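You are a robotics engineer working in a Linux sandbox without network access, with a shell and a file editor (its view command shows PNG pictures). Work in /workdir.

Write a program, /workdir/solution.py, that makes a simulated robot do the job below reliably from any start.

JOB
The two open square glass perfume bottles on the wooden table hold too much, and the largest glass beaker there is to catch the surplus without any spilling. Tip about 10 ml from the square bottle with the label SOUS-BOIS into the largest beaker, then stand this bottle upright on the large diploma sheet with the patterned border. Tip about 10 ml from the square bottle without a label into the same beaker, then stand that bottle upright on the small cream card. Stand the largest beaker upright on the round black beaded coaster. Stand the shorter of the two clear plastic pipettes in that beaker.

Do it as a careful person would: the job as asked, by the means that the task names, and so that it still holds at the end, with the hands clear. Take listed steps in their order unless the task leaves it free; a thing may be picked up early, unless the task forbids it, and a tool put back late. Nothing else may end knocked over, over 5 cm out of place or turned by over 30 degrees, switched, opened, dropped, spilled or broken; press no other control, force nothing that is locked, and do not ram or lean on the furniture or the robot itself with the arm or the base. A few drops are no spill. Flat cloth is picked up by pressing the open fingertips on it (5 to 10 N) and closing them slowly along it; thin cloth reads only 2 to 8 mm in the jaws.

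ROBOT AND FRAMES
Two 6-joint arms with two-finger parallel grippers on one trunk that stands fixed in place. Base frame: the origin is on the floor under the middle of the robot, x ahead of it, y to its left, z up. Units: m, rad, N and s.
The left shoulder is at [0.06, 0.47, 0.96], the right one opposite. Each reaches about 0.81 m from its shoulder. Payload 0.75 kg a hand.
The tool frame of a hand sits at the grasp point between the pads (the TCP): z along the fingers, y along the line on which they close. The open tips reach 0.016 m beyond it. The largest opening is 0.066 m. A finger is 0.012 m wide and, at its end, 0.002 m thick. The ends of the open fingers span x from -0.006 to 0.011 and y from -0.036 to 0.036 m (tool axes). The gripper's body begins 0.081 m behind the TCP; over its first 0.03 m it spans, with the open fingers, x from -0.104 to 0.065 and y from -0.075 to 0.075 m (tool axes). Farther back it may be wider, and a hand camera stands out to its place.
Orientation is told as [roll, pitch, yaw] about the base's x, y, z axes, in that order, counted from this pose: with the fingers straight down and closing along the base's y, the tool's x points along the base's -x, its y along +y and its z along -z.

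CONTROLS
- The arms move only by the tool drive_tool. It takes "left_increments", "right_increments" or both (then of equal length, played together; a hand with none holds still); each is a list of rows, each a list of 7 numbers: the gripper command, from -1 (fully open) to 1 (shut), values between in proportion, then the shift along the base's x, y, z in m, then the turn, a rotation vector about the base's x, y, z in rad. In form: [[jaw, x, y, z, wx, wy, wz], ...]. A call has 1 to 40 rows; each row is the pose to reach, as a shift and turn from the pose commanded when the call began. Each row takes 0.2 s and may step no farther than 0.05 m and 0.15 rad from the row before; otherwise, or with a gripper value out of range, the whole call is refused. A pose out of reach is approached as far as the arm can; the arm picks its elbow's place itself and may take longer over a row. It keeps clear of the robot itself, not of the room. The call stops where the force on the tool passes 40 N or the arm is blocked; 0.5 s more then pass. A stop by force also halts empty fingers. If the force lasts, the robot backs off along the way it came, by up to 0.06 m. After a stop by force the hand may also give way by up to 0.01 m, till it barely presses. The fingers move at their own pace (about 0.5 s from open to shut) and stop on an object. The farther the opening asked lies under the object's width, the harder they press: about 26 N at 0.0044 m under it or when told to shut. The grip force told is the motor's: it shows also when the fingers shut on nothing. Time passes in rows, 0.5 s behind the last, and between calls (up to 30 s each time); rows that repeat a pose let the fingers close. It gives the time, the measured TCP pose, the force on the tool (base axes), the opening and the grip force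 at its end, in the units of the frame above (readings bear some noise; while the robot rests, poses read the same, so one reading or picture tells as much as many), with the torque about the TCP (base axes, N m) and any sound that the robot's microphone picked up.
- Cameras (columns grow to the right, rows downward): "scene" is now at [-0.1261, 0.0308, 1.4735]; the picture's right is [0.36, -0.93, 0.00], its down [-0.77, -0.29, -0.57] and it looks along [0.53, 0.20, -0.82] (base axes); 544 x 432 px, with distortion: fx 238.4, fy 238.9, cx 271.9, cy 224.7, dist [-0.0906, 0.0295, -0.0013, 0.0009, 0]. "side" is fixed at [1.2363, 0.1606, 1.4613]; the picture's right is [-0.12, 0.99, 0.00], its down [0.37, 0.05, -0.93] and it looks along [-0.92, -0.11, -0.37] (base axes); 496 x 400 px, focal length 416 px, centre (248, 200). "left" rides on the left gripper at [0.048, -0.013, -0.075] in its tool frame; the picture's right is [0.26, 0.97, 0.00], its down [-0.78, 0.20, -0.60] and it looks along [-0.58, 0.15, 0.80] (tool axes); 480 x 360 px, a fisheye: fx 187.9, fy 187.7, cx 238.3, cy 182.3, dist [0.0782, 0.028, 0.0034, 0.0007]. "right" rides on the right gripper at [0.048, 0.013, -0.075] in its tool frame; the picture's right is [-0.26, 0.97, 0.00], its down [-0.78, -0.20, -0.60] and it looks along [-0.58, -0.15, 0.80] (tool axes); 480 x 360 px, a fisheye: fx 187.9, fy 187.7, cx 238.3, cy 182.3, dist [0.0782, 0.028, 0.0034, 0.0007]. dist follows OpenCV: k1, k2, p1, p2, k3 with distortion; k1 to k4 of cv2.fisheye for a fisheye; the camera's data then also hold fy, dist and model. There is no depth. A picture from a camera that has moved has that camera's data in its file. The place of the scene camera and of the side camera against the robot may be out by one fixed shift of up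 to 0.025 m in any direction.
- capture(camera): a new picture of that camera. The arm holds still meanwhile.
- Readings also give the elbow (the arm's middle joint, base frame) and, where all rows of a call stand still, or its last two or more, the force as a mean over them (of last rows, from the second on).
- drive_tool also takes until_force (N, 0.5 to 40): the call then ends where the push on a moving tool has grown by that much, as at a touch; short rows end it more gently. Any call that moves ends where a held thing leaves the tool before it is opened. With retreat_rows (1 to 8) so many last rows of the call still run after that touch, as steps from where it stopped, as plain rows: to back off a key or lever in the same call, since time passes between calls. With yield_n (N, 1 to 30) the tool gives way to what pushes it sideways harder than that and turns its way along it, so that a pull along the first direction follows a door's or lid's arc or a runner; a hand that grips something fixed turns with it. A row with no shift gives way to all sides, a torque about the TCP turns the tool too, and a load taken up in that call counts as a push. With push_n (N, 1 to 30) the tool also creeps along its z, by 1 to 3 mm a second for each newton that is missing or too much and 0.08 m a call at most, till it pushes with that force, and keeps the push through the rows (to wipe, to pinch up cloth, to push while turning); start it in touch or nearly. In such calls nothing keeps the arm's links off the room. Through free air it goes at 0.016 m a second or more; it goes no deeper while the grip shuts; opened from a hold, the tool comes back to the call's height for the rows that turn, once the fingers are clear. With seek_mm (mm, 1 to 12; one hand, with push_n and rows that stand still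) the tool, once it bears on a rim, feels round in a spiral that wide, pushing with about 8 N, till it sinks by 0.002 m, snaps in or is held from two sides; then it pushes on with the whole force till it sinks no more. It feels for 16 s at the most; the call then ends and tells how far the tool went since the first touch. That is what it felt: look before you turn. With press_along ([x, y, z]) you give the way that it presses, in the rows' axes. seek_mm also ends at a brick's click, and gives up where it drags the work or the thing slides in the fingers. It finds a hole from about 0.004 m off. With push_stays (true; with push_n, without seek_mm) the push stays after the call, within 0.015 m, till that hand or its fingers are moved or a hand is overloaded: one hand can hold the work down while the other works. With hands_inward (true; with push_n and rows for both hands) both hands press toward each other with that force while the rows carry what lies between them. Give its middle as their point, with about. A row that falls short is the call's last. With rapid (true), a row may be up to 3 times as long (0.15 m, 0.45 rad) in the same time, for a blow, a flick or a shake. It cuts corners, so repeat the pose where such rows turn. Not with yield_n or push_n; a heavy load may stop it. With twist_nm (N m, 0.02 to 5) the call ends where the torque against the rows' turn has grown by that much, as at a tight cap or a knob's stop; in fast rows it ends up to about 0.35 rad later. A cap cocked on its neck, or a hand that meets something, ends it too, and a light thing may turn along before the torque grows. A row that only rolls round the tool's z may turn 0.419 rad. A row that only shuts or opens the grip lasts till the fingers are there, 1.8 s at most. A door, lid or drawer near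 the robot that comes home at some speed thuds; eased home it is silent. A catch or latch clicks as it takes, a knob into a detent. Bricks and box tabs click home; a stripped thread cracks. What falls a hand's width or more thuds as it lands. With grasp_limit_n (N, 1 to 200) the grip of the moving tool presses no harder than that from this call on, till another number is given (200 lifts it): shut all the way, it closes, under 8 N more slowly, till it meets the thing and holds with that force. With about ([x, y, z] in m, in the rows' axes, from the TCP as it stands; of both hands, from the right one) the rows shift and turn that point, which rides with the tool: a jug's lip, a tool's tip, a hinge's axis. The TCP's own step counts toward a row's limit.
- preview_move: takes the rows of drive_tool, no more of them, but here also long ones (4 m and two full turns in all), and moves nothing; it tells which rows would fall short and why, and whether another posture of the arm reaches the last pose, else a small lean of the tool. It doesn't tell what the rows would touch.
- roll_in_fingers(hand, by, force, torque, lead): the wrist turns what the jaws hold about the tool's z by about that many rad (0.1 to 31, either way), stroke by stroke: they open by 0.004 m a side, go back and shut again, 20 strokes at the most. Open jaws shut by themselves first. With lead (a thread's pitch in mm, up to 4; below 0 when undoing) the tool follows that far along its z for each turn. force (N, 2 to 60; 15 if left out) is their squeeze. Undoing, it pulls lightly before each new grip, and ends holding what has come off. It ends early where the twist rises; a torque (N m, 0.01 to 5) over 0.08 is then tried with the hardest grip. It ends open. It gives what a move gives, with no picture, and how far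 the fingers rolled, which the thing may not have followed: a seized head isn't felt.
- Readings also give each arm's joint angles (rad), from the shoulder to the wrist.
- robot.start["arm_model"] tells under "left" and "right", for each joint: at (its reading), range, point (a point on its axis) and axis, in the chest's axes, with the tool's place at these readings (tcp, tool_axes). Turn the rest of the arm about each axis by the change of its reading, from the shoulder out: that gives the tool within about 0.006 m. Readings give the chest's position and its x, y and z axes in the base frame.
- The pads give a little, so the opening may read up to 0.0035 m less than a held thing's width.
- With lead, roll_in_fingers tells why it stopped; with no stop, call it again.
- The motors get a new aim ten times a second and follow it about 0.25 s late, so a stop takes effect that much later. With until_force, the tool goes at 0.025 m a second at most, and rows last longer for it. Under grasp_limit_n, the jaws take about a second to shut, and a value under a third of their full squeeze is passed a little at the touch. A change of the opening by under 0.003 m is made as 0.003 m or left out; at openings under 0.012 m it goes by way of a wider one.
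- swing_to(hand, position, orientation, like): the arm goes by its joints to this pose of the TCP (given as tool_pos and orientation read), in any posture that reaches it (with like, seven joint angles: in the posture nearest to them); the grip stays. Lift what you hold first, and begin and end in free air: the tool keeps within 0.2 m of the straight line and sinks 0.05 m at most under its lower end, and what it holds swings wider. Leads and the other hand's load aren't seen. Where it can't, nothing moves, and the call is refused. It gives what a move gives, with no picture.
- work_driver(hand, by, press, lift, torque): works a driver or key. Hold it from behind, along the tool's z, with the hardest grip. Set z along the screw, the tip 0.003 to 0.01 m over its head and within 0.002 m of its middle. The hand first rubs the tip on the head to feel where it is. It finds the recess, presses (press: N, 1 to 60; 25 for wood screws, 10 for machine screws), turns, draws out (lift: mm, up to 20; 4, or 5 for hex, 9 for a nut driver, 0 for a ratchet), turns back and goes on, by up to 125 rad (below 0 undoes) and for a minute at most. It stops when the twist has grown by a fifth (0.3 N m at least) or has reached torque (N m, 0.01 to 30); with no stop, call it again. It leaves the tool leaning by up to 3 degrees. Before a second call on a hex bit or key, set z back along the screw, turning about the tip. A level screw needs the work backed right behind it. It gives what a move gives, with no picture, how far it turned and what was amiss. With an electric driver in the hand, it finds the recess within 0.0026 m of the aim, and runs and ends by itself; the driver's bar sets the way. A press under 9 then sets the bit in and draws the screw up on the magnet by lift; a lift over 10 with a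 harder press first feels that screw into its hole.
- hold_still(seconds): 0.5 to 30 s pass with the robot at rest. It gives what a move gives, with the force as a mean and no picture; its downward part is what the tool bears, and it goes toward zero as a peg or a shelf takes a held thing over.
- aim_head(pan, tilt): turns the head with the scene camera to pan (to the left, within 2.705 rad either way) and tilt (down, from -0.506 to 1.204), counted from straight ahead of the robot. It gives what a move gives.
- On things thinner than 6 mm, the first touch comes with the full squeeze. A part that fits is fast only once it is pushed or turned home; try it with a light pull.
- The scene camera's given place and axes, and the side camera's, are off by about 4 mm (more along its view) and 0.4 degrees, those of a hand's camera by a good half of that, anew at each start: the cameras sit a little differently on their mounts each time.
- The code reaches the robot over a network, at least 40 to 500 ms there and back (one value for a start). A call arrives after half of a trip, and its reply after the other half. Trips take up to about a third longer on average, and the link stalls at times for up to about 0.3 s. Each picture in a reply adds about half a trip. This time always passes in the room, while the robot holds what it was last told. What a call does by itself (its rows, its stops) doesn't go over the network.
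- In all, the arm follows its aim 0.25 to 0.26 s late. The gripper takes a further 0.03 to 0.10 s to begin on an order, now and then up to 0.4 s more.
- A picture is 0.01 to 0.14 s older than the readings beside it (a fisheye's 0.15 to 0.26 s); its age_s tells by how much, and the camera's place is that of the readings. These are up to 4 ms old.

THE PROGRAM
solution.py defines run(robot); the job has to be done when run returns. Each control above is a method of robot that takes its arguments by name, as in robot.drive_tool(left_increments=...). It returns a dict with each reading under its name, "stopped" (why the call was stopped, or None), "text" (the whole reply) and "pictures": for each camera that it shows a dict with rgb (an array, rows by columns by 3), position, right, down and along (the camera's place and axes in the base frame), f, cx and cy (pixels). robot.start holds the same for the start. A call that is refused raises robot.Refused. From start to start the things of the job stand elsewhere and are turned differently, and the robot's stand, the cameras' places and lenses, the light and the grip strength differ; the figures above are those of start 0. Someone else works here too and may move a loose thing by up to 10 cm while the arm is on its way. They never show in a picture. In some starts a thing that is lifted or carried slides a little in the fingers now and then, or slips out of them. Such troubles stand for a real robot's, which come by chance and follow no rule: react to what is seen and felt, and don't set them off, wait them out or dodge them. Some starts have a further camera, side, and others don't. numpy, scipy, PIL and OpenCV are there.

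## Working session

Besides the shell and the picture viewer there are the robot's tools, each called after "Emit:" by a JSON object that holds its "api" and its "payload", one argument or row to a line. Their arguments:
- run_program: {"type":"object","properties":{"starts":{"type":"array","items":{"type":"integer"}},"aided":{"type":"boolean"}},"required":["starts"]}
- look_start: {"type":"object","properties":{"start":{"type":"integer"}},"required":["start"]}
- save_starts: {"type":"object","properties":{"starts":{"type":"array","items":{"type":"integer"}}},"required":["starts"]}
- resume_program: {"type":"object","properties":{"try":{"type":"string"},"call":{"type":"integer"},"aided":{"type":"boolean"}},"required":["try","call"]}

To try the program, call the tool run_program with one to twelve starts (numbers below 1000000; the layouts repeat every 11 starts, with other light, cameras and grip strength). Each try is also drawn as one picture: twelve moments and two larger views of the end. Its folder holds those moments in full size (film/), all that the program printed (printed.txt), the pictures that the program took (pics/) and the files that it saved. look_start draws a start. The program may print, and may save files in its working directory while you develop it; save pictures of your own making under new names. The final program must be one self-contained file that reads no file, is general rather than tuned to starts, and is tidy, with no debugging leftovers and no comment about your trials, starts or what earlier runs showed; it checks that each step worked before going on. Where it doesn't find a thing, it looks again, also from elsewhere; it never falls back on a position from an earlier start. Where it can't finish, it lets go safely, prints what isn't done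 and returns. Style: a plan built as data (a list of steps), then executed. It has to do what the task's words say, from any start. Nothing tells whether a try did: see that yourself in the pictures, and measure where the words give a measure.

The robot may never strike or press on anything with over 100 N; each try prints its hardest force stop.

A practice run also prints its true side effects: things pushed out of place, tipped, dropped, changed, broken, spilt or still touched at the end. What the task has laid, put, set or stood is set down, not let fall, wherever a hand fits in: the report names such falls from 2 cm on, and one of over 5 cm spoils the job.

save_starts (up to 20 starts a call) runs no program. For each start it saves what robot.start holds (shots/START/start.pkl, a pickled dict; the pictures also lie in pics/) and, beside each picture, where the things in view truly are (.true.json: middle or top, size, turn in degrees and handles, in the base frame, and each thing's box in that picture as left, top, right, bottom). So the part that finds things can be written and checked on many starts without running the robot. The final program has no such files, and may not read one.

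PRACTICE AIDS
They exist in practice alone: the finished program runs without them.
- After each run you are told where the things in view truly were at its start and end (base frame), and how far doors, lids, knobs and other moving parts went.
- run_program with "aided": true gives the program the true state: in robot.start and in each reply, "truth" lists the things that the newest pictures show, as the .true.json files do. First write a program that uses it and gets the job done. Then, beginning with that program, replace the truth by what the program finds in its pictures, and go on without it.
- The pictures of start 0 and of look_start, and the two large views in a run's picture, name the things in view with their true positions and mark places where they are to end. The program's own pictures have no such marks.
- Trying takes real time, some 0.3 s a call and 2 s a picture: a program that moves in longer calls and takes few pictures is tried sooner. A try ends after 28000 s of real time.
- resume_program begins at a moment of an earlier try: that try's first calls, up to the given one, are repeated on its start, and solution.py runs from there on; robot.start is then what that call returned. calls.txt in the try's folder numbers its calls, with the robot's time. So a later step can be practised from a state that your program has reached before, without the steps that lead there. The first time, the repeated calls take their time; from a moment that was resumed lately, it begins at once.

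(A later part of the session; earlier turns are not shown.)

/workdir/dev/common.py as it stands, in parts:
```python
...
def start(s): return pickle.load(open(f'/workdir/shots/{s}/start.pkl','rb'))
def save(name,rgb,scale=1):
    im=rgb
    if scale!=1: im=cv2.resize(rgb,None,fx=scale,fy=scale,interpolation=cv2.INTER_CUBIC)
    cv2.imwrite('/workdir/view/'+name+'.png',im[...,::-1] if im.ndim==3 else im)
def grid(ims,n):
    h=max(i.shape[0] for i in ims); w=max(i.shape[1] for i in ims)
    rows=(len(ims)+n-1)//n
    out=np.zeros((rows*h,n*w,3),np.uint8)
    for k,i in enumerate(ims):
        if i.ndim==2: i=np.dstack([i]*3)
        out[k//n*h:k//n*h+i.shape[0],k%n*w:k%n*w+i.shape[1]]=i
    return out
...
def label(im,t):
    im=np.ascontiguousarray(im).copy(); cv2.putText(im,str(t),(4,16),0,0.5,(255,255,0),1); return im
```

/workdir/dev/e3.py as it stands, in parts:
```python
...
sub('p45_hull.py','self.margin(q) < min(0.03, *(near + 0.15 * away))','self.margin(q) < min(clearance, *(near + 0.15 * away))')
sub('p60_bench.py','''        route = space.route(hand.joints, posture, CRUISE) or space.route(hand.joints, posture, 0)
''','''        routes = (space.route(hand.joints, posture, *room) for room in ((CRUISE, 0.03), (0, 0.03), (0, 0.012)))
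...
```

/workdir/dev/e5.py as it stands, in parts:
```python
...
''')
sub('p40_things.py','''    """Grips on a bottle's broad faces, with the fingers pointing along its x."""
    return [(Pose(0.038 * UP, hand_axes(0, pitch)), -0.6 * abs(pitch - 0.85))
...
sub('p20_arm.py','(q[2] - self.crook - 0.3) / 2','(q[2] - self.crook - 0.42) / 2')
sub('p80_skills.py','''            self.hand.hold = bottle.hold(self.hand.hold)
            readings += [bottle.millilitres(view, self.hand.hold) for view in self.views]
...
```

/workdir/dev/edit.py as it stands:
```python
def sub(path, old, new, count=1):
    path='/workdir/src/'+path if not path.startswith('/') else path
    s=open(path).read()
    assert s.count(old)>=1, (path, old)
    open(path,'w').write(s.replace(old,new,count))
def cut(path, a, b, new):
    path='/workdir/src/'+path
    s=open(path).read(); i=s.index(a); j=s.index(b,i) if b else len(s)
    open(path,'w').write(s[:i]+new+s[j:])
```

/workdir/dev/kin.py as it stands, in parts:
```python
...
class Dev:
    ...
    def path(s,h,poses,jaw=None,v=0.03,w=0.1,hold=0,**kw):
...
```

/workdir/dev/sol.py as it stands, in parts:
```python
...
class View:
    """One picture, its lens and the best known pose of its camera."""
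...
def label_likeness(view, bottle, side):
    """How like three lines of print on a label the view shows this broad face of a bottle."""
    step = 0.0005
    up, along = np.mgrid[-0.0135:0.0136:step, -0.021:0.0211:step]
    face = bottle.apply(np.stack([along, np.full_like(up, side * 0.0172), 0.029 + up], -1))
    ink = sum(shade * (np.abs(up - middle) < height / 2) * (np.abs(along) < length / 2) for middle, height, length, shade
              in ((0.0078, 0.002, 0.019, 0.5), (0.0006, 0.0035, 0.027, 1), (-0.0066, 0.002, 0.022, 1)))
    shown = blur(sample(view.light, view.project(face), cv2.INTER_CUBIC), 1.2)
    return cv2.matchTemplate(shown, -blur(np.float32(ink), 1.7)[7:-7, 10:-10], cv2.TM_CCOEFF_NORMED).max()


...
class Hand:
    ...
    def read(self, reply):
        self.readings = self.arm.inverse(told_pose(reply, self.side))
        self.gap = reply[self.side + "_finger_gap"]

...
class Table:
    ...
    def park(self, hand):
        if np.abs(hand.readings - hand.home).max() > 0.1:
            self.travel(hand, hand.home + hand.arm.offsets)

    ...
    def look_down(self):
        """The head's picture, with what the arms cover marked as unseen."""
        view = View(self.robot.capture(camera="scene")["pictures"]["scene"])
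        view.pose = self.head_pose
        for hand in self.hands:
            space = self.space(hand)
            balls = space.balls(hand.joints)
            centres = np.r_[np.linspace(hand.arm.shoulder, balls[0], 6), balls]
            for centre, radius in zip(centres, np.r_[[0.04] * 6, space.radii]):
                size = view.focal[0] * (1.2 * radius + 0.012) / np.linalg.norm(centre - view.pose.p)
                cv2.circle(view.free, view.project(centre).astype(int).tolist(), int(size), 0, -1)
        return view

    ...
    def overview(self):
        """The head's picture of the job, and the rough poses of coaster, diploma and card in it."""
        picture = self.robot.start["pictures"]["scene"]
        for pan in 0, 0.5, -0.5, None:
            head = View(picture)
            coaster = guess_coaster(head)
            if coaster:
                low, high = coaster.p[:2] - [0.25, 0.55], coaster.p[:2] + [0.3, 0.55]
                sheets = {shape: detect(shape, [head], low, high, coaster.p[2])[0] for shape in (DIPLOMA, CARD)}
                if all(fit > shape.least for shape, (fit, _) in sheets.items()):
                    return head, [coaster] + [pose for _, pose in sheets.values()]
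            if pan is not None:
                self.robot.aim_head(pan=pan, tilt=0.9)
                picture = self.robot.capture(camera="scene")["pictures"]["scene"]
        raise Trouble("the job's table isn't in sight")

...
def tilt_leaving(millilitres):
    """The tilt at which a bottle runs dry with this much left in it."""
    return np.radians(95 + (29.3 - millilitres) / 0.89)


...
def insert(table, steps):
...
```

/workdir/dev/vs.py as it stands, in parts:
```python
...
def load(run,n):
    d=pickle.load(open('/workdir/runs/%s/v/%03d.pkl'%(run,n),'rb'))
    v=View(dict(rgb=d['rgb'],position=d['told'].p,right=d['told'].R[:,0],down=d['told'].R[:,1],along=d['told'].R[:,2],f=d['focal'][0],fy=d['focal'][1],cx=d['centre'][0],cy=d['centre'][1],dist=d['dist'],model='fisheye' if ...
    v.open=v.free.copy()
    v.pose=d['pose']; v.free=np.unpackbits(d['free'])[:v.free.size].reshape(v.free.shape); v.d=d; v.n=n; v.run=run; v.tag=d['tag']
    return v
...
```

View /workdir/view/mv.png

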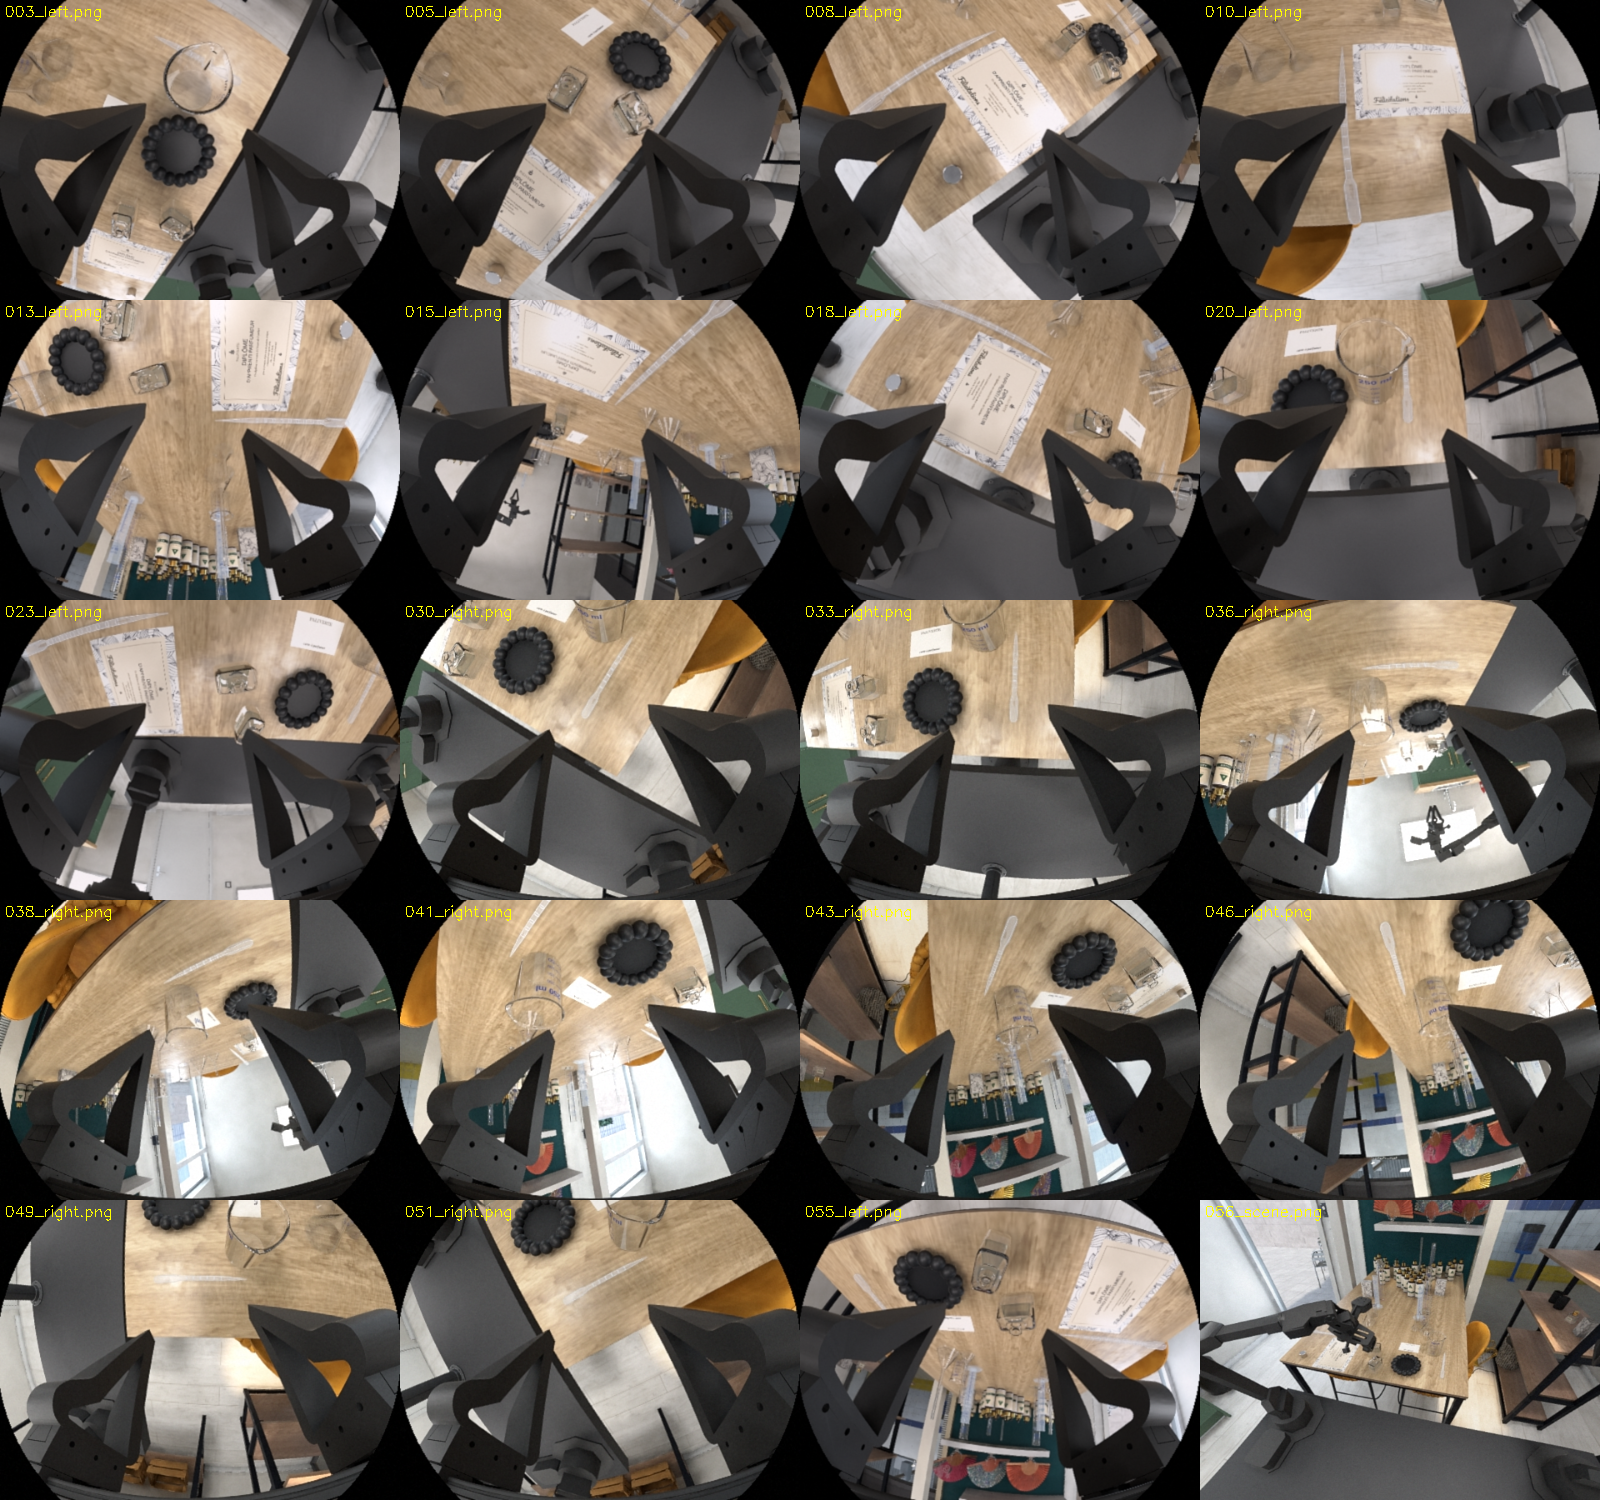

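```bash
cd /workdir/dev; python - <<'E'
from edit import *
sub('p80_skills.py','(29.3 - millilitres)','(28.4 - millilitres)')
sub('p40_things.py','''    ink = sum(shade * (np.abs(up - middle) < height / 2) * (np.abs(along) < length / 2) for middle, height, length, shade
              in ((0.0078, 0.002, 0.019, 0.5), (0.0006, 0.0035, 0.027, 1), (-0.0066, 0.002, 0.022, 1)))
''','''    lines = (0.0078, 0.002, 0.019, 0.5), (0.0006, 0.0035, 0.027, 1), (-0.0066, 0.002, 0.022, 1)
    ink = sum(shade * (np.abs(up - middle) < height / 2) * (np.abs(along) < length / 2)
              for middle, height, length, shade in lines)
''')
s=open('/workdir/src/p80_skills.py').read().rstrip('\n')+'\n'; open('/workdir/src/p80_skills.py','w').write(s)
E
python build.py; awk 'length>120' sol.py; python - <<'E'
import ast,re,collections
s=open('/workdir/dev/sol.py').read(); t=ast.parse(s)
uses=collections.Counter([n.id for n in ast.walk(t) if isinstance(n,ast.Name) and isinstance(n.ctx,ast.Load)]+[n.attr for n in ast.walk(t) if isinstance(n,ast.Attribute) and isinstance(n.ctx,ast.Load)])
defs=[n.name for n in ast.walk(t) if isinstance(n,(ast.FunctionDef,ast.ClassDef))]+[a.asname or a.name for n in ast.walk(t) if isinstance(n,(ast.Import,ast.ImportFrom)) for a in n.names]+[n.id for n in ast.walk(t) if isinstance(n,ast.Name) and isinstance(n.ctx,ast.Store)]+[n.attr for n in ast.walk(t) if isinstance(n,ast.Attribute) and isinstance(n.ctx,ast.Store)]
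print('unused',sorted({d for d in defs if not uses[d]}))
for f in ast.walk(t):
    if isinstance(f,ast.FunctionDef):
        l={n.id for n in ast.walk(f) if isinstance(n,ast.Name) and isinstance(n.ctx,ast.Load)}
        st={n.id for n in ast.walk(f) if isinstance(n,ast.Name) and isinstance(n.ctx,ast.Store)}|{a.arg for a in f.args.args}
        if st-l-{'_','self'}: print(f.name,st-l-{'_','self'})
print(re.findall(r'\n{4,}.*',s), re.findall(r'.*[ \t]+\n',s), re.findall(r'#.*',s))
E
python - <<'E'
import json
for n in (75,42):
    d=json.load(open(f'/workdir/shots/{n}/pics/000_scene.true.json'))
    for v in (d.values() if isinstance(d,dict) else [d]):
        if isinstance(v,list): print(n,[(t['name'],t['centre']) for t in v if isinstance(t,dict) and 'beaker' in t['name']])
E
```

```text
unused ['_', '__init__', '__matmul__', 'run']
survey {'steps'}
[] [] ['# ---------------------------------------------------------------- geometry', '# ---------------------------------------------------------------- arms', '# ---------------------------------------------------------------- pictures', "# ---------------------------------------------------------------- locating cameras by the table's grain", '# ---------------------------------------------------------------- finding things', '# ---------------------------------------------------------------- reading a held thing', '# ---------------------------------------------------------------- room to move', '# ---------------------------------------------------------------- moving a hand', '# ---------------------------------------------------------------- knowing the table', '# ---------------------------------------------------------------- ways to use a held thing', '# ----------------------------------------------------------------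 skills', '# ---------------------------------------------------------------- the job']
75 [('large glass beaker', [0.377, 0.0, 0.988])]
42 [('large glass beaker', [0.377, 0.0, 0.988])]
```

```bash
cd /workdir/dev; python - <<'E'
from edit import *
sub('p60_bench.py','''        picture = self.robot.start["pictures"]["scene"]
        for pan in 0, 0.5, -0.5, None:
            head = View(picture)
''','''        for hand in self.hands:
            self.park(hand)
        for pan in None, 0, 0.5, -0.5:
            if pan is not None:
                self.robot.aim_head(pan=pan, tilt=0.9)
            head = View(self.robot.capture(camera="scene")["pictures"]["scene"])
''')
sub('p60_bench.py','''            if pan is not None:
                self.robot.aim_head(pan=pan, tilt=0.9)
                picture = self.robot.capture(camera="scene")["pictures"]["scene"]
''','')
E
python build.py; grep -n -A20 "def overview" sol.py; cp sol.py ../solution.py; cp sol.py sol_022.py; python -c "import sys; sys.path.insert(0,'/workdir'); import solution"; rm -rf /workdir/__pycache__
```

```text
1168:    def overview(self):
1169-        """The head's picture of the job, and the rough poses of coaster, diploma and card in it."""
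1170-        for hand in self.hands:
1171-            self.park(hand)
1172-        for pan in None, 0, 0.5, -0.5:
1173-            if pan is not None:
1174-                self.robot.aim_head(pan=pan, tilt=0.9)
1175-            head = View(self.robot.capture(camera="scene")["pictures"]["scene"])
1176-            coaster = guess_coaster(head)
1177-            if coaster:
1178-                low, high = coaster.p[:2] - [0.25, 0.55], coaster.p[:2] + [0.3, 0.55]
1179-                sheets = {shape: detect(shape, [head], low, high, coaster.p[2])[0] for shape in (DIPLOMA, CARD)}
1180-                if all(fit > shape.least for shape, (fit, _) in sheets.items()):
1181-                    return head, [coaster] + [pose for _, pose in sheets.values()]
1182-        raise Trouble("the job's table isn't in sight")
1183-
1184-    def survey(self):
1185-        """Calibrate the arms on the table and find all things."""
1186-        head, marks = self.overview()
1187-        places = np.array([pose.p for pose in marks])
1188-        low, high, z = places.min(0)[:2], places.max(0)[:2], places[0, 2]
```

Emit:
{"api": "run_program", "payload": {
  "starts": [2001,2002,2003,2004,2005,2006,2007,2008,2009,2010,2011,2012]
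}}

```text
start 2001: the program ran to its end; ended at 570 s after 226 calls; force stops 0; side effects: none; picture: runs/023_start2001/film.png
truly, at the start (base frame, m): Sous-Bois perfume bottle middle [0.284, 0.259, 0.975], turned -80.0 degrees; large glass beaker middle [0.377, 0.0, 0.988], turned -90.0 degrees; diploma card middle [0.357, 0.412, 0.94], turned -178.0 degrees; unlabelled perfume bottle middle [0.366, 0.218, 0.975], turned 75.0 degrees; scent test card middle [0.47, 0.11, 0.94], turned -90.0 degrees; beaded black coaster middle [0.35, 0.1, 0.951], turned -90.0 degrees; short plastic pipette middle [0.392, -0.049, 0.945], turned -90.0 degrees; perfume bottle cap middle [0.3, 0.55, 0.952], turned -90.0 degrees; long plastic pipette middle [0.475, 0.496, 0.947], turned -177.0 degrees; small glass funnel middle [0.556, 0.367, 0.985], turned -90.0 degrees; long glass funnel middle [0.625, 0.363, 1.045], turned -90.0 degrees
truly, at the end (base frame, m): Sous-Bois perfume bottle middle [0.357, 0.412, 0.976], turned -74.0 degrees; large glass beaker middle [0.35, 0.097, 0.995], turned -90.0 degrees; diploma card middle [0.356, 0.412, 0.94], turned -178.0 degrees; unlabelled perfume bottle middle [0.469, 0.109, 0.976], turned -76.0 degrees; scent test card middle [0.47, 0.11, 0.94], turned -90.0 degrees; beaded black coaster middle [0.35, 0.1, 0.951], turned -90.0 degrees; short plastic pipette middle [0.353, 0.085, 1.018], turned -144.0 degrees; perfume bottle cap middle [0.3, 0.55, 0.952], turned -90.0 degrees; long plastic pipette middle [0.475, 0.496, 0.947], turned -177.0 degrees; small glass funnel middle [0.556, 0.367, 0.985], turned -90.0 degrees; long glass funnel middle [0.625, 0.363, 1.045], turned -90.0 degrees
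Poured 9.7 ml from the labelled bottle.
Poured 9.9 ml from the plain bottle.

start 2002: the program ran to its end; ended at 502 s after 201 calls; force stops 0; side effects: none; picture: runs/023_start2002/film.png
truly, at the start (base frame, m): Sous-Bois perfume bottle middle [0.328, 0.284, 0.975], turned -48.0 degrees; large glass beaker middle [0.427, 0.05, 0.988], turned -90.0 degrees; diploma card middle [0.407, 0.462, 0.94], turned -178.0 degrees; unlabelled perfume bottle middle [0.416, 0.338, 0.975], turned 0.0 degrees; scent test card middle [0.52, 0.16, 0.94], turned -90.0 degrees; beaded black coaster middle [0.394, 0.17, 0.951], turned -176.0 degrees; short plastic pipette middle [0.442, 0.001, 0.945], turned -90.0 degrees; perfume bottle cap middle [0.35, 0.6, 0.952], turned -90.0 degrees; long plastic pipette middle [0.525, 0.546, 0.947], turned -177.0 degrees; small glass funnel middle [0.606, 0.417, 0.985], turned -90.0 degrees; long glass funnel middle [0.675, 0.413, 1.045], turned -90.0 degrees
truly, at the end (base frame, m): Sous-Bois perfume bottle middle [0.407, 0.46, 0.976], turned -44.0 degrees; large glass beaker middle [0.395, 0.168, 0.995], turned -100.0 degrees; diploma card middle [0.407, 0.461, 0.94], turned -178.0 degrees; unlabelled perfume bottle middle [0.519, 0.158, 0.976], turned -61.0 degrees; scent test card middle [0.52, 0.16, 0.94], turned -90.0 degrees; beaded black coaster middle [0.394, 0.17, 0.951], turned -176.0 degrees; short plastic pipette middle [0.401, 0.157, 1.018], turned 56.0 degrees; perfume bottle cap middle [0.35, 0.6, 0.952], turned -90.0 degrees; long plastic pipette middle [0.525, 0.546, 0.947], turned -177.0 degrees; small glass funnel middle [0.606, 0.417, 0.985], turned -90.0 degrees; long glass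 funnel middle [0.675, 0.413, 1.045], turned -90.0 degrees
Poured 8.9 ml from the labelled bottle.
Poured 8.6 ml from the plain bottle.

start 2003: the program ran to its end; ended at 625 s after 240 calls; force stops 0; side effects: none; picture: runs/023_start2003/film.png
truly, at the start (base frame, m): Sous-Bois perfume bottle middle [0.289, 0.018, 0.975], turned -41.0 degrees; large glass beaker middle [0.377, -0.2, 0.988], turned -90.0 degrees; diploma card middle [0.357, 0.212, 0.94], turned -178.0 degrees; unlabelled perfume bottle middle [0.354, 0.098, 0.975], turned 157.0 degrees; scent test card middle [0.47, -0.09, 0.94], turned -90.0 degrees; beaded black coaster middle [0.35, -0.1, 0.951], turned -90.0 degrees; short plastic pipette middle [0.392, -0.249, 0.945], turned -90.0 degrees; perfume bottle cap middle [0.3, 0.35, 0.952], turned -90.0 degrees; long plastic pipette middle [0.475, 0.296, 0.947], turned -177.0 degrees; small glass funnel middle [0.556, 0.167, 0.985], turned -90.0 degrees
truly, at the end (base frame, m): Sous-Bois perfume bottle middle [0.358, 0.211, 0.976], turned 151.0 degrees; large glass beaker middle [0.352, -0.099, 0.995], turned -88.0 degrees; diploma card middle [0.357, 0.211, 0.94], turned -178.0 degrees; unlabelled perfume bottle middle [0.47, -0.091, 0.976], turned 150.0 degrees; scent test card middle [0.47, -0.09, 0.94], turned -90.0 degrees; beaded black coaster middle [0.35, -0.1, 0.951], turned -90.0 degrees; short plastic pipette middle [0.363, -0.092, 1.017], turned 101.0 degrees; perfume bottle cap middle [0.3, 0.35, 0.952], turned -90.0 degrees; long plastic pipette middle [0.475, 0.296, 0.947], turned -177.0 degrees; small glass funnel middle [0.556, 0.167, 0.985], turned -90.0 degrees
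Poured 9.8 ml from the labelled bottle.
Poured 10.6 ml from the plain bottle.

start 2004: the program ran to its end; ended at 680 s after 294 calls; force stops 0; side effects: none; picture: runs/023_start2004/film.png
truly, at the start (base frame, m): Sous-Bois perfume bottle middle [0.365, -0.097, 0.975], turned 96.0 degrees; large glass beaker middle [0.477, -0.35, 0.988], turned -90.0 degrees; diploma card middle [0.457, 0.062, 0.94], turned -178.0 degrees; unlabelled perfume bottle middle [0.465, -0.135, 0.975], turned -114.0 degrees; scent test card middle [0.57, -0.24, 0.94], turned -90.0 degrees; beaded black coaster middle [0.45, -0.25, 0.951], turned -90.0 degrees; short plastic pipette middle [0.492, -0.399, 0.945], turned -90.0 degrees; perfume bottle cap middle [0.4, 0.2, 0.952], turned -90.0 degrees; long plastic pipette middle [0.575, 0.146, 0.947], turned -177.0 degrees
truly, at the end (base frame, m): Sous-Bois perfume bottle middle [0.461, 0.068, 0.976], turned 46.0 degrees; large glass beaker middle [0.449, -0.25, 0.995], turned -102.0 degrees; diploma card middle [0.457, 0.062, 0.94], turned -178.0 degrees; unlabelled perfume bottle middle [0.568, -0.238, 0.976], turned 150.0 degrees; scent test card middle [0.57, -0.24, 0.94], turned -90.0 degrees; beaded black coaster middle [0.45, -0.25, 0.951], turned -90.0 degrees; short plastic pipette middle [0.461, -0.253, 1.017], turned 79.0 degrees; perfume bottle cap middle [0.4, 0.2, 0.952], turned -90.0 degrees; long plastic pipette middle [0.575, 0.146, 0.947], turned -177.0 degrees
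Setback: the labelled bottle has slid too far in the fingers.
Poured 9.7 ml from the labelled bottle.
Setback: the labelled bottle isn't where it was.
Setback: the right arm stopped: stopped in row 9 (right hand): the held thing left the tool; the commanded pose is now the measured one.
Setback: the plain bottle isn't where it was.
Poured 9.2 ml from the plain bottle.

start 2005: the program ran to its end; ended at 623 s after 234 calls; force stops 0; side effects: none; picture: runs/023_start2005/film.png
truly, at the start (base frame, m): Sous-Bois perfume bottle middle [0.339, 0.031, 0.975], turned -178.0 degrees; large glass beaker middle [0.377, -0.2, 0.988], turned -90.0 degrees; diploma card middle [0.357, 0.212, 0.94], turned -178.0 degrees; unlabelled perfume bottle middle [0.45, 0.062, 0.975], turned 12.0 degrees; scent test card middle [0.47, -0.09, 0.94], turned -90.0 degrees; beaded black coaster middle [0.341, -0.069, 0.951], turned -85.0 degrees; short plastic pipette middle [0.392, -0.249, 0.945], turned -90.0 degrees; perfume bottle cap middle [0.3, 0.35, 0.952], turned -90.0 degrees; long plastic pipette middle [0.475, 0.296, 0.947], turned -177.0 degrees; small glass funnel middle [0.556, 0.167, 0.985], turned -90.0 degrees
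truly, at the end (base frame, m): Sous-Bois perfume bottle middle [0.307, 0.191, 0.976], turned -117.0 degrees; large glass beaker middle [0.335, 0.017, 0.995], turned -90.0 degrees; diploma card middle [0.357, 0.212, 0.94], turned -178.0 degrees; unlabelled perfume bottle middle [0.47, -0.089, 0.976], turned -15.0 degrees; scent test card middle [0.47, -0.09, 0.94], turned -90.0 degrees; beaded black coaster middle [0.336, 0.018, 0.951], turned -84.0 degrees; short plastic pipette middle [0.341, 0.03, 1.018], turned 155.0 degrees; perfume bottle cap middle [0.3, 0.35, 0.952], turned -90.0 degrees; long plastic pipette middle [0.475, 0.296, 0.947], turned -177.0 degrees; small glass funnel middle [0.556, 0.167, 0.985], turned -90.0 degrees
Poured 9.9 ml from the labelled bottle.
Poured 9.9 ml from the plain bottle.
Setback: the coaster isn't where it was.
Setback: the beaker isn't where it was.

start 2006: the program ran to its end; ended at 554 s after 199 calls; force stops 0; side effects: none; picture: runs/023_start2006/film.png
truly, at the start (base frame, m): Sous-Bois perfume bottle middle [0.343, 0.347, 0.975], turned 52.0 degrees; large glass beaker middle [0.427, 0.05, 0.988], turned -90.0 degrees; diploma card middle [0.407, 0.462, 0.94], turned -178.0 degrees; unlabelled perfume bottle middle [0.433, 0.291, 0.975], turned 123.0 degrees; scent test card middle [0.52, 0.16, 0.94], turned -90.0 degrees; beaded black coaster middle [0.4, 0.15, 0.951], turned -90.0 degrees; short plastic pipette middle [0.442, 0.001, 0.945], turned -90.0 degrees; perfume bottle cap middle [0.35, 0.6, 0.952], turned -90.0 degrees; long plastic pipette middle [0.525, 0.546, 0.947], turned -177.0 degrees; small glass funnel middle [0.606, 0.417, 0.985], turned -90.0 degrees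; long glass funnel middle [0.675, 0.413, 1.045], turned -90.0 degrees
truly, at the end (base frame, m): Sous-Bois perfume bottle middle [0.41, 0.463, 0.976], turned 45.0 degrees; large glass beaker middle [0.402, 0.148, 0.995], turned -86.0 degrees; diploma card middle [0.407, 0.461, 0.94], turned -178.0 degrees; unlabelled perfume bottle middle [0.52, 0.158, 0.976], turned 120.0 degrees; scent test card middle [0.52, 0.16, 0.94], turned -90.0 degrees; beaded black coaster middle [0.4, 0.15, 0.951], turned -90.0 degrees; short plastic pipette middle [0.389, 0.147, 1.018], turned 128.0 degrees; perfume bottle cap middle [0.35, 0.6, 0.952], turned -90.0 degrees; long plastic pipette middle [0.525, 0.546, 0.947], turned -177.0 degrees; small glass funnel middle [0.606, 0.417, 0.985], turned -90.0 degrees; long glass funnel middle [0.675, 0.413, 1.045], turned -90.0 degrees
Poured 8.8 ml from the labelled bottle.
Poured 9.1 ml from the plain bottle.

start 2007: the program ran to its end; ended at 581 s after 213 calls; force stops 0; side effects: none; picture: runs/023_start2007/film.png
truly, at the start (base frame, m): Sous-Bois perfume bottle middle [0.375, 0.266, 0.975], turned -108.0 degrees; large glass beaker middle [0.358, -0.072, 0.988], turned 3.0 degrees; diploma card middle [0.407, 0.462, 0.94], turned -178.0 degrees; unlabelled perfume bottle middle [0.421, 0.344, 0.975], turned -73.0 degrees; scent test card middle [0.52, 0.16, 0.94], turned -90.0 degrees; beaded black coaster middle [0.4, 0.15, 0.951], turned -90.0 degrees; short plastic pipette middle [0.442, 0.001, 0.945], turned -90.0 degrees; perfume bottle cap middle [0.35, 0.6, 0.952], turned -90.0 degrees; long plastic pipette middle [0.525, 0.546, 0.947], turned -177.0 degrees; small glass funnel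 middle [0.606, 0.417, 0.985], turned -90.0 degrees; long glass funnel middle [0.675, 0.413, 1.045], turned -90.0 degrees
truly, at the end (base frame, m): Sous-Bois perfume bottle middle [0.406, 0.461, 0.976], turned 77.0 degrees; large glass beaker middle [0.402, 0.148, 0.995], turned 11.0 degrees; diploma card middle [0.407, 0.461, 0.94], turned -178.0 degrees; unlabelled perfume bottle middle [0.519, 0.157, 0.976], turned 120.0 degrees; scent test card middle [0.52, 0.16, 0.94], turned -90.0 degrees; beaded black coaster middle [0.4, 0.15, 0.951], turned -90.0 degrees; short plastic pipette middle [0.4, 0.161, 1.017], turned 45.0 degrees; perfume bottle cap middle [0.35, 0.6, 0.952], turned -90.0 degrees; long plastic pipette middle [0.525, 0.546, 0.947], turned -177.0 degrees; small glass funnel middle [0.606, 0.417, 0.985], turned -90.0 degrees; long glass funnel middle [0.675, 0.413, 1.045], turned -90.0 degrees
Poured 11.2 ml from the labelled bottle.
Poured 11.4 ml from the plain bottle.

start 2008: the program ran to its end; ended at 520 s after 211 calls; force stops 0; side effects: none; picture: runs/023_start2008/film.png
truly, at the start (base frame, m): Sous-Bois perfume bottle middle [0.388, -0.036, 0.975], turned -103.0 degrees; large glass beaker middle [0.427, -0.25, 0.988], turned -90.0 degrees; diploma card middle [0.407, 0.162, 0.94], turned -178.0 degrees; unlabelled perfume bottle middle [0.383, 0.047, 0.975], turned -6.0 degrees; scent test card middle [0.52, -0.14, 0.94], turned -90.0 degrees; beaded black coaster middle [0.4, -0.15, 0.951], turned -90.0 degrees; short plastic pipette middle [0.442, -0.299, 0.945], turned -90.0 degrees; perfume bottle cap middle [0.35, 0.3, 0.952], turned -90.0 degrees; long plastic pipette middle [0.525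, 0.246, 0.947], turned -177.0 degrees
truly, at the end (base frame, m): Sous-Bois perfume bottle middle [0.358, 0.141, 0.976], turned -147.0 degrees; large glass beaker middle [0.401, -0.148, 0.995], turned -82.0 degrees; diploma card middle [0.407, 0.162, 0.94], turned -178.0 degrees; unlabelled perfume bottle middle [0.517, -0.143, 0.976], turned -29.0 degrees; scent test card middle [0.52, -0.14, 0.94], turned -90.0 degrees; beaded black coaster middle [0.4, -0.15, 0.951], turned -90.0 degrees; short plastic pipette middle [0.413, -0.145, 1.018], turned 135.0 degrees; perfume bottle cap middle [0.35, 0.3, 0.952], turned -90.0 degrees; long plastic pipette middle [0.525, 0.246, 0.947], turned -177.0 degrees
Poured 10.3 ml from the labelled bottle.
Poured 11.0 ml from the plain bottle.

start 2009: the program ran to its end; ended at 677 s after 242 calls; force stops 0; side effects: none; picture: runs/023_start2009/film.png
truly, at the start (base frame, m): Sous-Bois perfume bottle middle [0.274, 0.01, 0.975], turned -40.0 degrees; large glass beaker middle [0.377, -0.2, 0.988], turned -90.0 degrees; diploma card middle [0.357, 0.212, 0.94], turned -178.0 degrees; unlabelled perfume bottle middle [0.366, 0.03, 0.975], turned -16.0 degrees; scent test card middle [0.47, -0.09, 0.94], turned -90.0 degrees; beaded black coaster middle [0.35, -0.1, 0.951], turned -90.0 degrees; short plastic pipette middle [0.392, -0.249, 0.945], turned -90.0 degrees; perfume bottle cap middle [0.3, 0.35, 0.952], turned -90.0 degrees; long plastic pipette middle [0.475, 0.296, 0.947], turned -177.0 degrees; small glass funnel middle [0.556, 0.167, 0.985], turned -90.0 degrees
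truly, at the end (base frame, m): Sous-Bois perfume bottle middle [0.311, 0.193, 0.976], turned 61.0 degrees; large glass beaker middle [0.35, -0.099, 0.995], turned -90.0 degrees; diploma card middle [0.357, 0.212, 0.94], turned -178.0 degrees; unlabelled perfume bottle middle [0.47, -0.089, 0.976], turned -29.0 degrees; scent test card middle [0.47, -0.09, 0.94], turned -90.0 degrees; beaded black coaster middle [0.35, -0.1, 0.951], turned -90.0 degrees; short plastic pipette middle [0.361, -0.093, 1.017], turned 175.0 degrees; perfume bottle cap middle [0.3, 0.35, 0.952], turned -90.0 degrees; long plastic pipette middle [0.475, 0.296, 0.947], turned -177.0 degrees; small glass funnel middle [0.556, 0.167, 0.985], turned -90.0 degrees
Poured 10.0 ml from the labelled bottle.
Poured 11.1 ml from the plain bottle.

start 2010: the program ran to its end; ended at 623 s after 200 calls; force stops 0; side effects: none; picture: runs/023_start2010/film.png
truly, at the start (base frame, m): Sous-Bois perfume bottle middle [0.283, 0.249, 0.975], turned 30.0 degrees; large glass beaker middle [0.377, 0.0, 0.988], turned -90.0 degrees; diploma card middle [0.357, 0.412, 0.94], turned -178.0 degrees; unlabelled perfume bottle middle [0.364, 0.257, 0.975], turned 98.0 degrees; scent test card middle [0.47, 0.11, 0.94], turned -90.0 degrees; beaded black coaster middle [0.35, 0.1, 0.951], turned -90.0 degrees; short plastic pipette middle [0.392, -0.049, 0.945], turned -90.0 degrees; perfume bottle cap middle [0.3, 0.55, 0.952], turned -90.0 degrees; long plastic pipette middle [0.475, 0.496, 0.947], turned -177.0 degrees; small glass funnel middle [0.556, 0.367, 0.985], turned -90.0 degrees; long glass funnel middle [0.625, 0.363, 1.045], turned -90.0 degrees
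truly, at the end (base frame, m): Sous-Bois perfume bottle middle [0.36, 0.412, 0.976], turned -149.0 degrees; large glass beaker middle [0.349, 0.097, 0.995], turned -89.0 degrees; diploma card middle [0.357, 0.411, 0.94], turned -178.0 degrees; unlabelled perfume bottle middle [0.47, 0.108, 0.976], turned -75.0 degrees; scent test card middle [0.47, 0.11, 0.94], turned -90.0 degrees; beaded black coaster middle [0.35, 0.1, 0.951], turned -90.0 degrees; short plastic pipette middle [0.354, 0.085, 1.018], turned -144.0 degrees; perfume bottle cap middle [0.3, 0.55, 0.952], turned -90.0 degrees; long plastic pipette middle [0.475, 0.496, 0.947], turned -177.0 degrees; small glass funnel middle [0.556, 0.367, 0.985], turned -90.0 degrees; long glass funnel middle [0.625, 0.363, 1.045], turned -90.0 degrees
Poured 15.0 ml from the labelled bottle.
Poured 9.6 ml from the plain bottle.

start 2011: the program ran to its end; ended at 507 s after 198 calls; force stops 0; side effects: none; picture: runs/023_start2011/film.png
truly, at the start (base frame, m): Sous-Bois perfume bottle middle [0.302, 0.212, 0.975], turned 162.0 degrees; large glass beaker middle [0.377, 0.0, 0.988], turned -90.0 degrees; diploma card middle [0.357, 0.412, 0.94], turned -178.0 degrees; unlabelled perfume bottle middle [0.389, 0.248, 0.975], turned 102.0 degrees; scent test card middle [0.47, 0.11, 0.94], turned -90.0 degrees; beaded black coaster middle [0.35, 0.1, 0.951], turned -90.0 degrees; short plastic pipette middle [0.392, -0.049, 0.945], turned -90.0 degrees; perfume bottle cap middle [0.3, 0.55, 0.952], turned -90.0 degrees; long plastic pipette middle [0.475, 0.496, 0.947], turned -177.0 degrees; small glass funnel middle [0.556, 0.367, 0.985], turned -90.0 degrees; long glass funnel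 middle [0.625, 0.363, 1.045], turned -90.0 degrees
truly, at the end (base frame, m): Sous-Bois perfume bottle middle [0.361, 0.409, 0.976], turned 167.0 degrees; large glass beaker middle [0.35, 0.098, 0.995], turned -85.0 degrees; diploma card middle [0.357, 0.411, 0.94], turned -178.0 degrees; unlabelled perfume bottle middle [0.47, 0.108, 0.976], turned 104.0 degrees; scent test card middle [0.47, 0.11, 0.94], turned -90.0 degrees; beaded black coaster middle [0.35, 0.1, 0.951], turned -90.0 degrees; short plastic pipette middle [0.351, 0.086, 1.018], turned -119.0 degrees; perfume bottle cap middle [0.3, 0.55, 0.952], turned -90.0 degrees; long plastic pipette middle [0.475, 0.496, 0.947], turned -177.0 degrees; small glass funnel middle [0.556, 0.367, 0.985], turned -90.0 degrees; long glass funnel middle [0.625, 0.363, 1.045], turned -90.0 degrees
Poured 9.3 ml from the labelled bottle.
Poured 10.1 ml from the plain bottle.

start 2012: the program ran to its end; ended at 542 s after 206 calls; force stops 0; side effects: none; picture: runs/023_start2012/film.png
truly, at the start (base frame, m): Sous-Bois perfume bottle middle [0.284, 0.259, 0.975], turned -80.0 degrees; large glass beaker middle [0.377, 0.0, 0.988], turned -90.0 degrees; diploma card middle [0.357, 0.412, 0.94], turned -178.0 degrees; unlabelled perfume bottle middle [0.366, 0.218, 0.975], turned 75.0 degrees; scent test card middle [0.47, 0.11, 0.94], turned -90.0 degrees; beaded black coaster middle [0.35, 0.1, 0.951], turned -90.0 degrees; short plastic pipette middle [0.392, -0.049, 0.945], turned -90.0 degrees; perfume bottle cap middle [0.3, 0.55, 0.952], turned -90.0 degrees; long plastic pipette middle [0.475, 0.496, 0.947], turned -177.0 degrees; small glass funnel middle [0.556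, 0.367, 0.985], turned -90.0 degrees; long glass funnel middle [0.625, 0.363, 1.045], turned -90.0 degrees
truly, at the end (base frame, m): Sous-Bois perfume bottle middle [0.354, 0.41, 0.976], turned -74.0 degrees; large glass beaker middle [0.349, 0.097, 0.995], turned -96.0 degrees; diploma card middle [0.357, 0.412, 0.94], turned -178.0 degrees; unlabelled perfume bottle middle [0.469, 0.108, 0.976], turned -60.0 degrees; scent test card middle [0.47, 0.11, 0.94], turned -90.0 degrees; beaded black coaster middle [0.35, 0.1, 0.951], turned -90.0 degrees; short plastic pipette middle [0.355, 0.086, 1.018], turned -147.0 degrees; perfume bottle cap middle [0.3, 0.55, 0.952], turned -90.0 degrees; long plastic pipette middle [0.475, 0.496, 0.947], turned -177.0 degrees; small glass funnel middle [0.556, 0.367, 0.985], turned -90.0 degrees; long glass funnel middle [0.625, 0.363, 1.045], turned -90.0 degrees
Poured 10.1 ml from the labelled bottle.
Poured 10.5 ml from the plain bottle.
```

```bash
cd /workdir/dev; sed -n 40,84p ../runs/023_start2010/calls.txt | awk '{printf "%s:%s:%s ",$1,$2,substr($4,1,4)}'; echo; ls ../runs/023_start2010/pics | grep png | sed -n 22,40p | tr '\n' ' '; cat ../runs/023_start2010/pics/060_left.json | head -c 700; cat t_b2.py | head -30; cat common.py | head -30
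```

```text
40:126.4:capt 41:162.8:driv 42:166.5:driv 43:167.0:capt 44:167.8:capt 45:170.7:driv 46:172.8:driv 47:176.1:driv 48:178.4:driv 49:181.0:driv 50:198.0:driv 51:206.9:driv 52:210.9:driv 53:212.5:driv 54:213.1:capt 55:215.5:driv 56:216.0:capt 57:218.2:driv 58:218.7:capt 59:222.1:capt 60:226.2:driv 61:231.1:driv 62:231.5:capt 63:235.6:driv 64:239.6:hold 65:243.3:driv 66:246.7:driv 67:248.2:driv 68:248.7:capt 69:250.9:driv 70:251.4:capt 71:253.7:driv 72:254.2:capt 73:263.4:driv 74:264.0:capt 75:264.8:capt 76:269.7:driv 77:271.9:driv 78:273.5:driv 79:275.1:driv 80:276.7:driv 81:278.4:driv 82:279.9:driv 83:282.4:driv 84:285.6:driv 
052_right.png 055_right.png 059_left.png 060_scene.png 073_left.png 075_left.png 077_left.png 078_scene.png 081_left.png 089_left.png 091_left.png 093_left.png 096_left.png 097_scene.png 109_left.png 110_scene.png 114_left.png 115_scene.png 128_left.png import sol,pickle,glob,sys,re,numpy as np,cv2
from common import *
from sol import *
def mkview(d):
    v=View.__new__(View); v.rgb=d['rgb']; v.told=d['told']; v.pose=d['pose']; v.focal=d['focal']; v.centre=d['centre']; v.dist=d['dist']; v.fisheye=d['fisheye']
    v.channels=np.log(v.rgb.astype(np.float32)+8); v.light=v.channels.mean(-1); v.pale=v.channels[...,2]-v.channels[...,0]
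    v.free=np.unpackbits(d['free'])[:v.light.size].reshape(v.light.shape); return v
def collect():
    out=[]
    for r in sorted(glob.glob('/workdir/runs/01[3467]_start*')):
        held=None; after=None; head=None
        for f in sorted(glob.glob(r+'/v/*.pkl')):
            d=pickle.load(open(f,'rb'))
            if d.get('load')=='beaker': held=d; after=None; head=None
            elif held is not None and after is None and d.get('side'): after=d
            elif after is not None and head is None and d['tag']=='head': head=d
        if held and after: out.append((r[14:],held,after,head))
    return out
if __name__=='__main__':
    data=collect(); pickle.dump(data,open('cache/beakers.pkl','wb'))
    ims=[]
    for name,d,_,_ in data[1::8]:
        v=mkview(d); eye=d['hold']@d['lens']; im=cv2.resize(d['rgb'],None,fx=2,fy=2,interpolation=cv2.INTER_CUBIC)
        for r,z in ((0.0357,0.095),(0.034,0.001)):
            for p in v.pixels(eye.inverse().apply(squircle(r,r,2,z)))[::2]: cv2.circle(im,(int(p[0]*2+.5),int(p[1]*2+.5)),1,(255,0,0),-1)
        ims.append(label(im[:520,130:830],name))
    save('b2',grid(ims,3))
import pickle, json, glob, os, numpy as np, cv2
def truth(s):
    out={}
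    for f in glob.glob(f'/workdir/shots/{s}/pics/*.true.json'):
        for t in json.load(open(f))['things']:
            out[t['name']]=t
    return out
def start(s): return pickle.load(open(f'/workdir/shots/{s}/start.pkl','rb'))
def save(name,rgb,scale=1):
    im=rgb
    if scale!=1: im=cv2.resize(rgb,None,fx=scale,fy=scale,interpolation=cv2.INTER_CUBIC)
    cv2.imwrite('/workdir/view/'+name+'.png',im[...,::-1] if im.ndim==3 else im)
def grid(ims,n):
    h=max(i.shape[0] for i in ims); w=max(i.shape[1] for i in ims)
    rows=(len(ims)+n-1)//n
    out=np.zeros((rows*h,n*w,3),np.uint8)
    for k,i in enumerate(ims):
        if i.ndim==2: i=np.dstack([i]*3)
        out[k//n*h:k//n*h+i.shape[0],k%n*w:k%n*w+i.shape[1]]=i
    return out
def shots(run,st='*'):
    return [pickle.load(open(f,'rb')) for f in sorted(glob.glob(glob.glob('/workdir/runs/%03d_start%s'%(run,st))[0]+'/d/*.pkl'))]
def label(im,t):
    im=np.ascontiguousarray(im).copy(); cv2.putText(im,str(t),(4,16),0,0.5,(255,255,0),1); return imcat: ../runs/023_start2010/pics/060_left.json: No such file or directory
```

```bash
cd /workdir/dev; python - <<'E'
from common import *
P='/workdir/runs/023_start2010/pics/'
ims=[label(cv2.resize(cv2.imread(P+f+'_left.png')[...,::-1].copy()[20:290,90:410],None,fx=1.6,fy=1.6,interpolation=cv2.INTER_CUBIC),f) for f in ('073','075','077','081','089','091','093','096')]
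save('p',grid(ims,3))
print(open(P+'073_left.json').read()[:900])
E
```

```text
{"position": [0.4041, 0.0884, 1.185], "right": [-0.1973, -0.9719, 0.1284], "down": [-0.9472, 0.2227, 0.231], "along": [-0.2531, -0.0761, -0.9645], "f": 187.9, "cx": 238.3, "cy": 182.3, "fy": 187.7, "dist": [0.0782, 0.028, 0.0034, 0.0007], "model": "fisheye", "age_s": 0.214}
```

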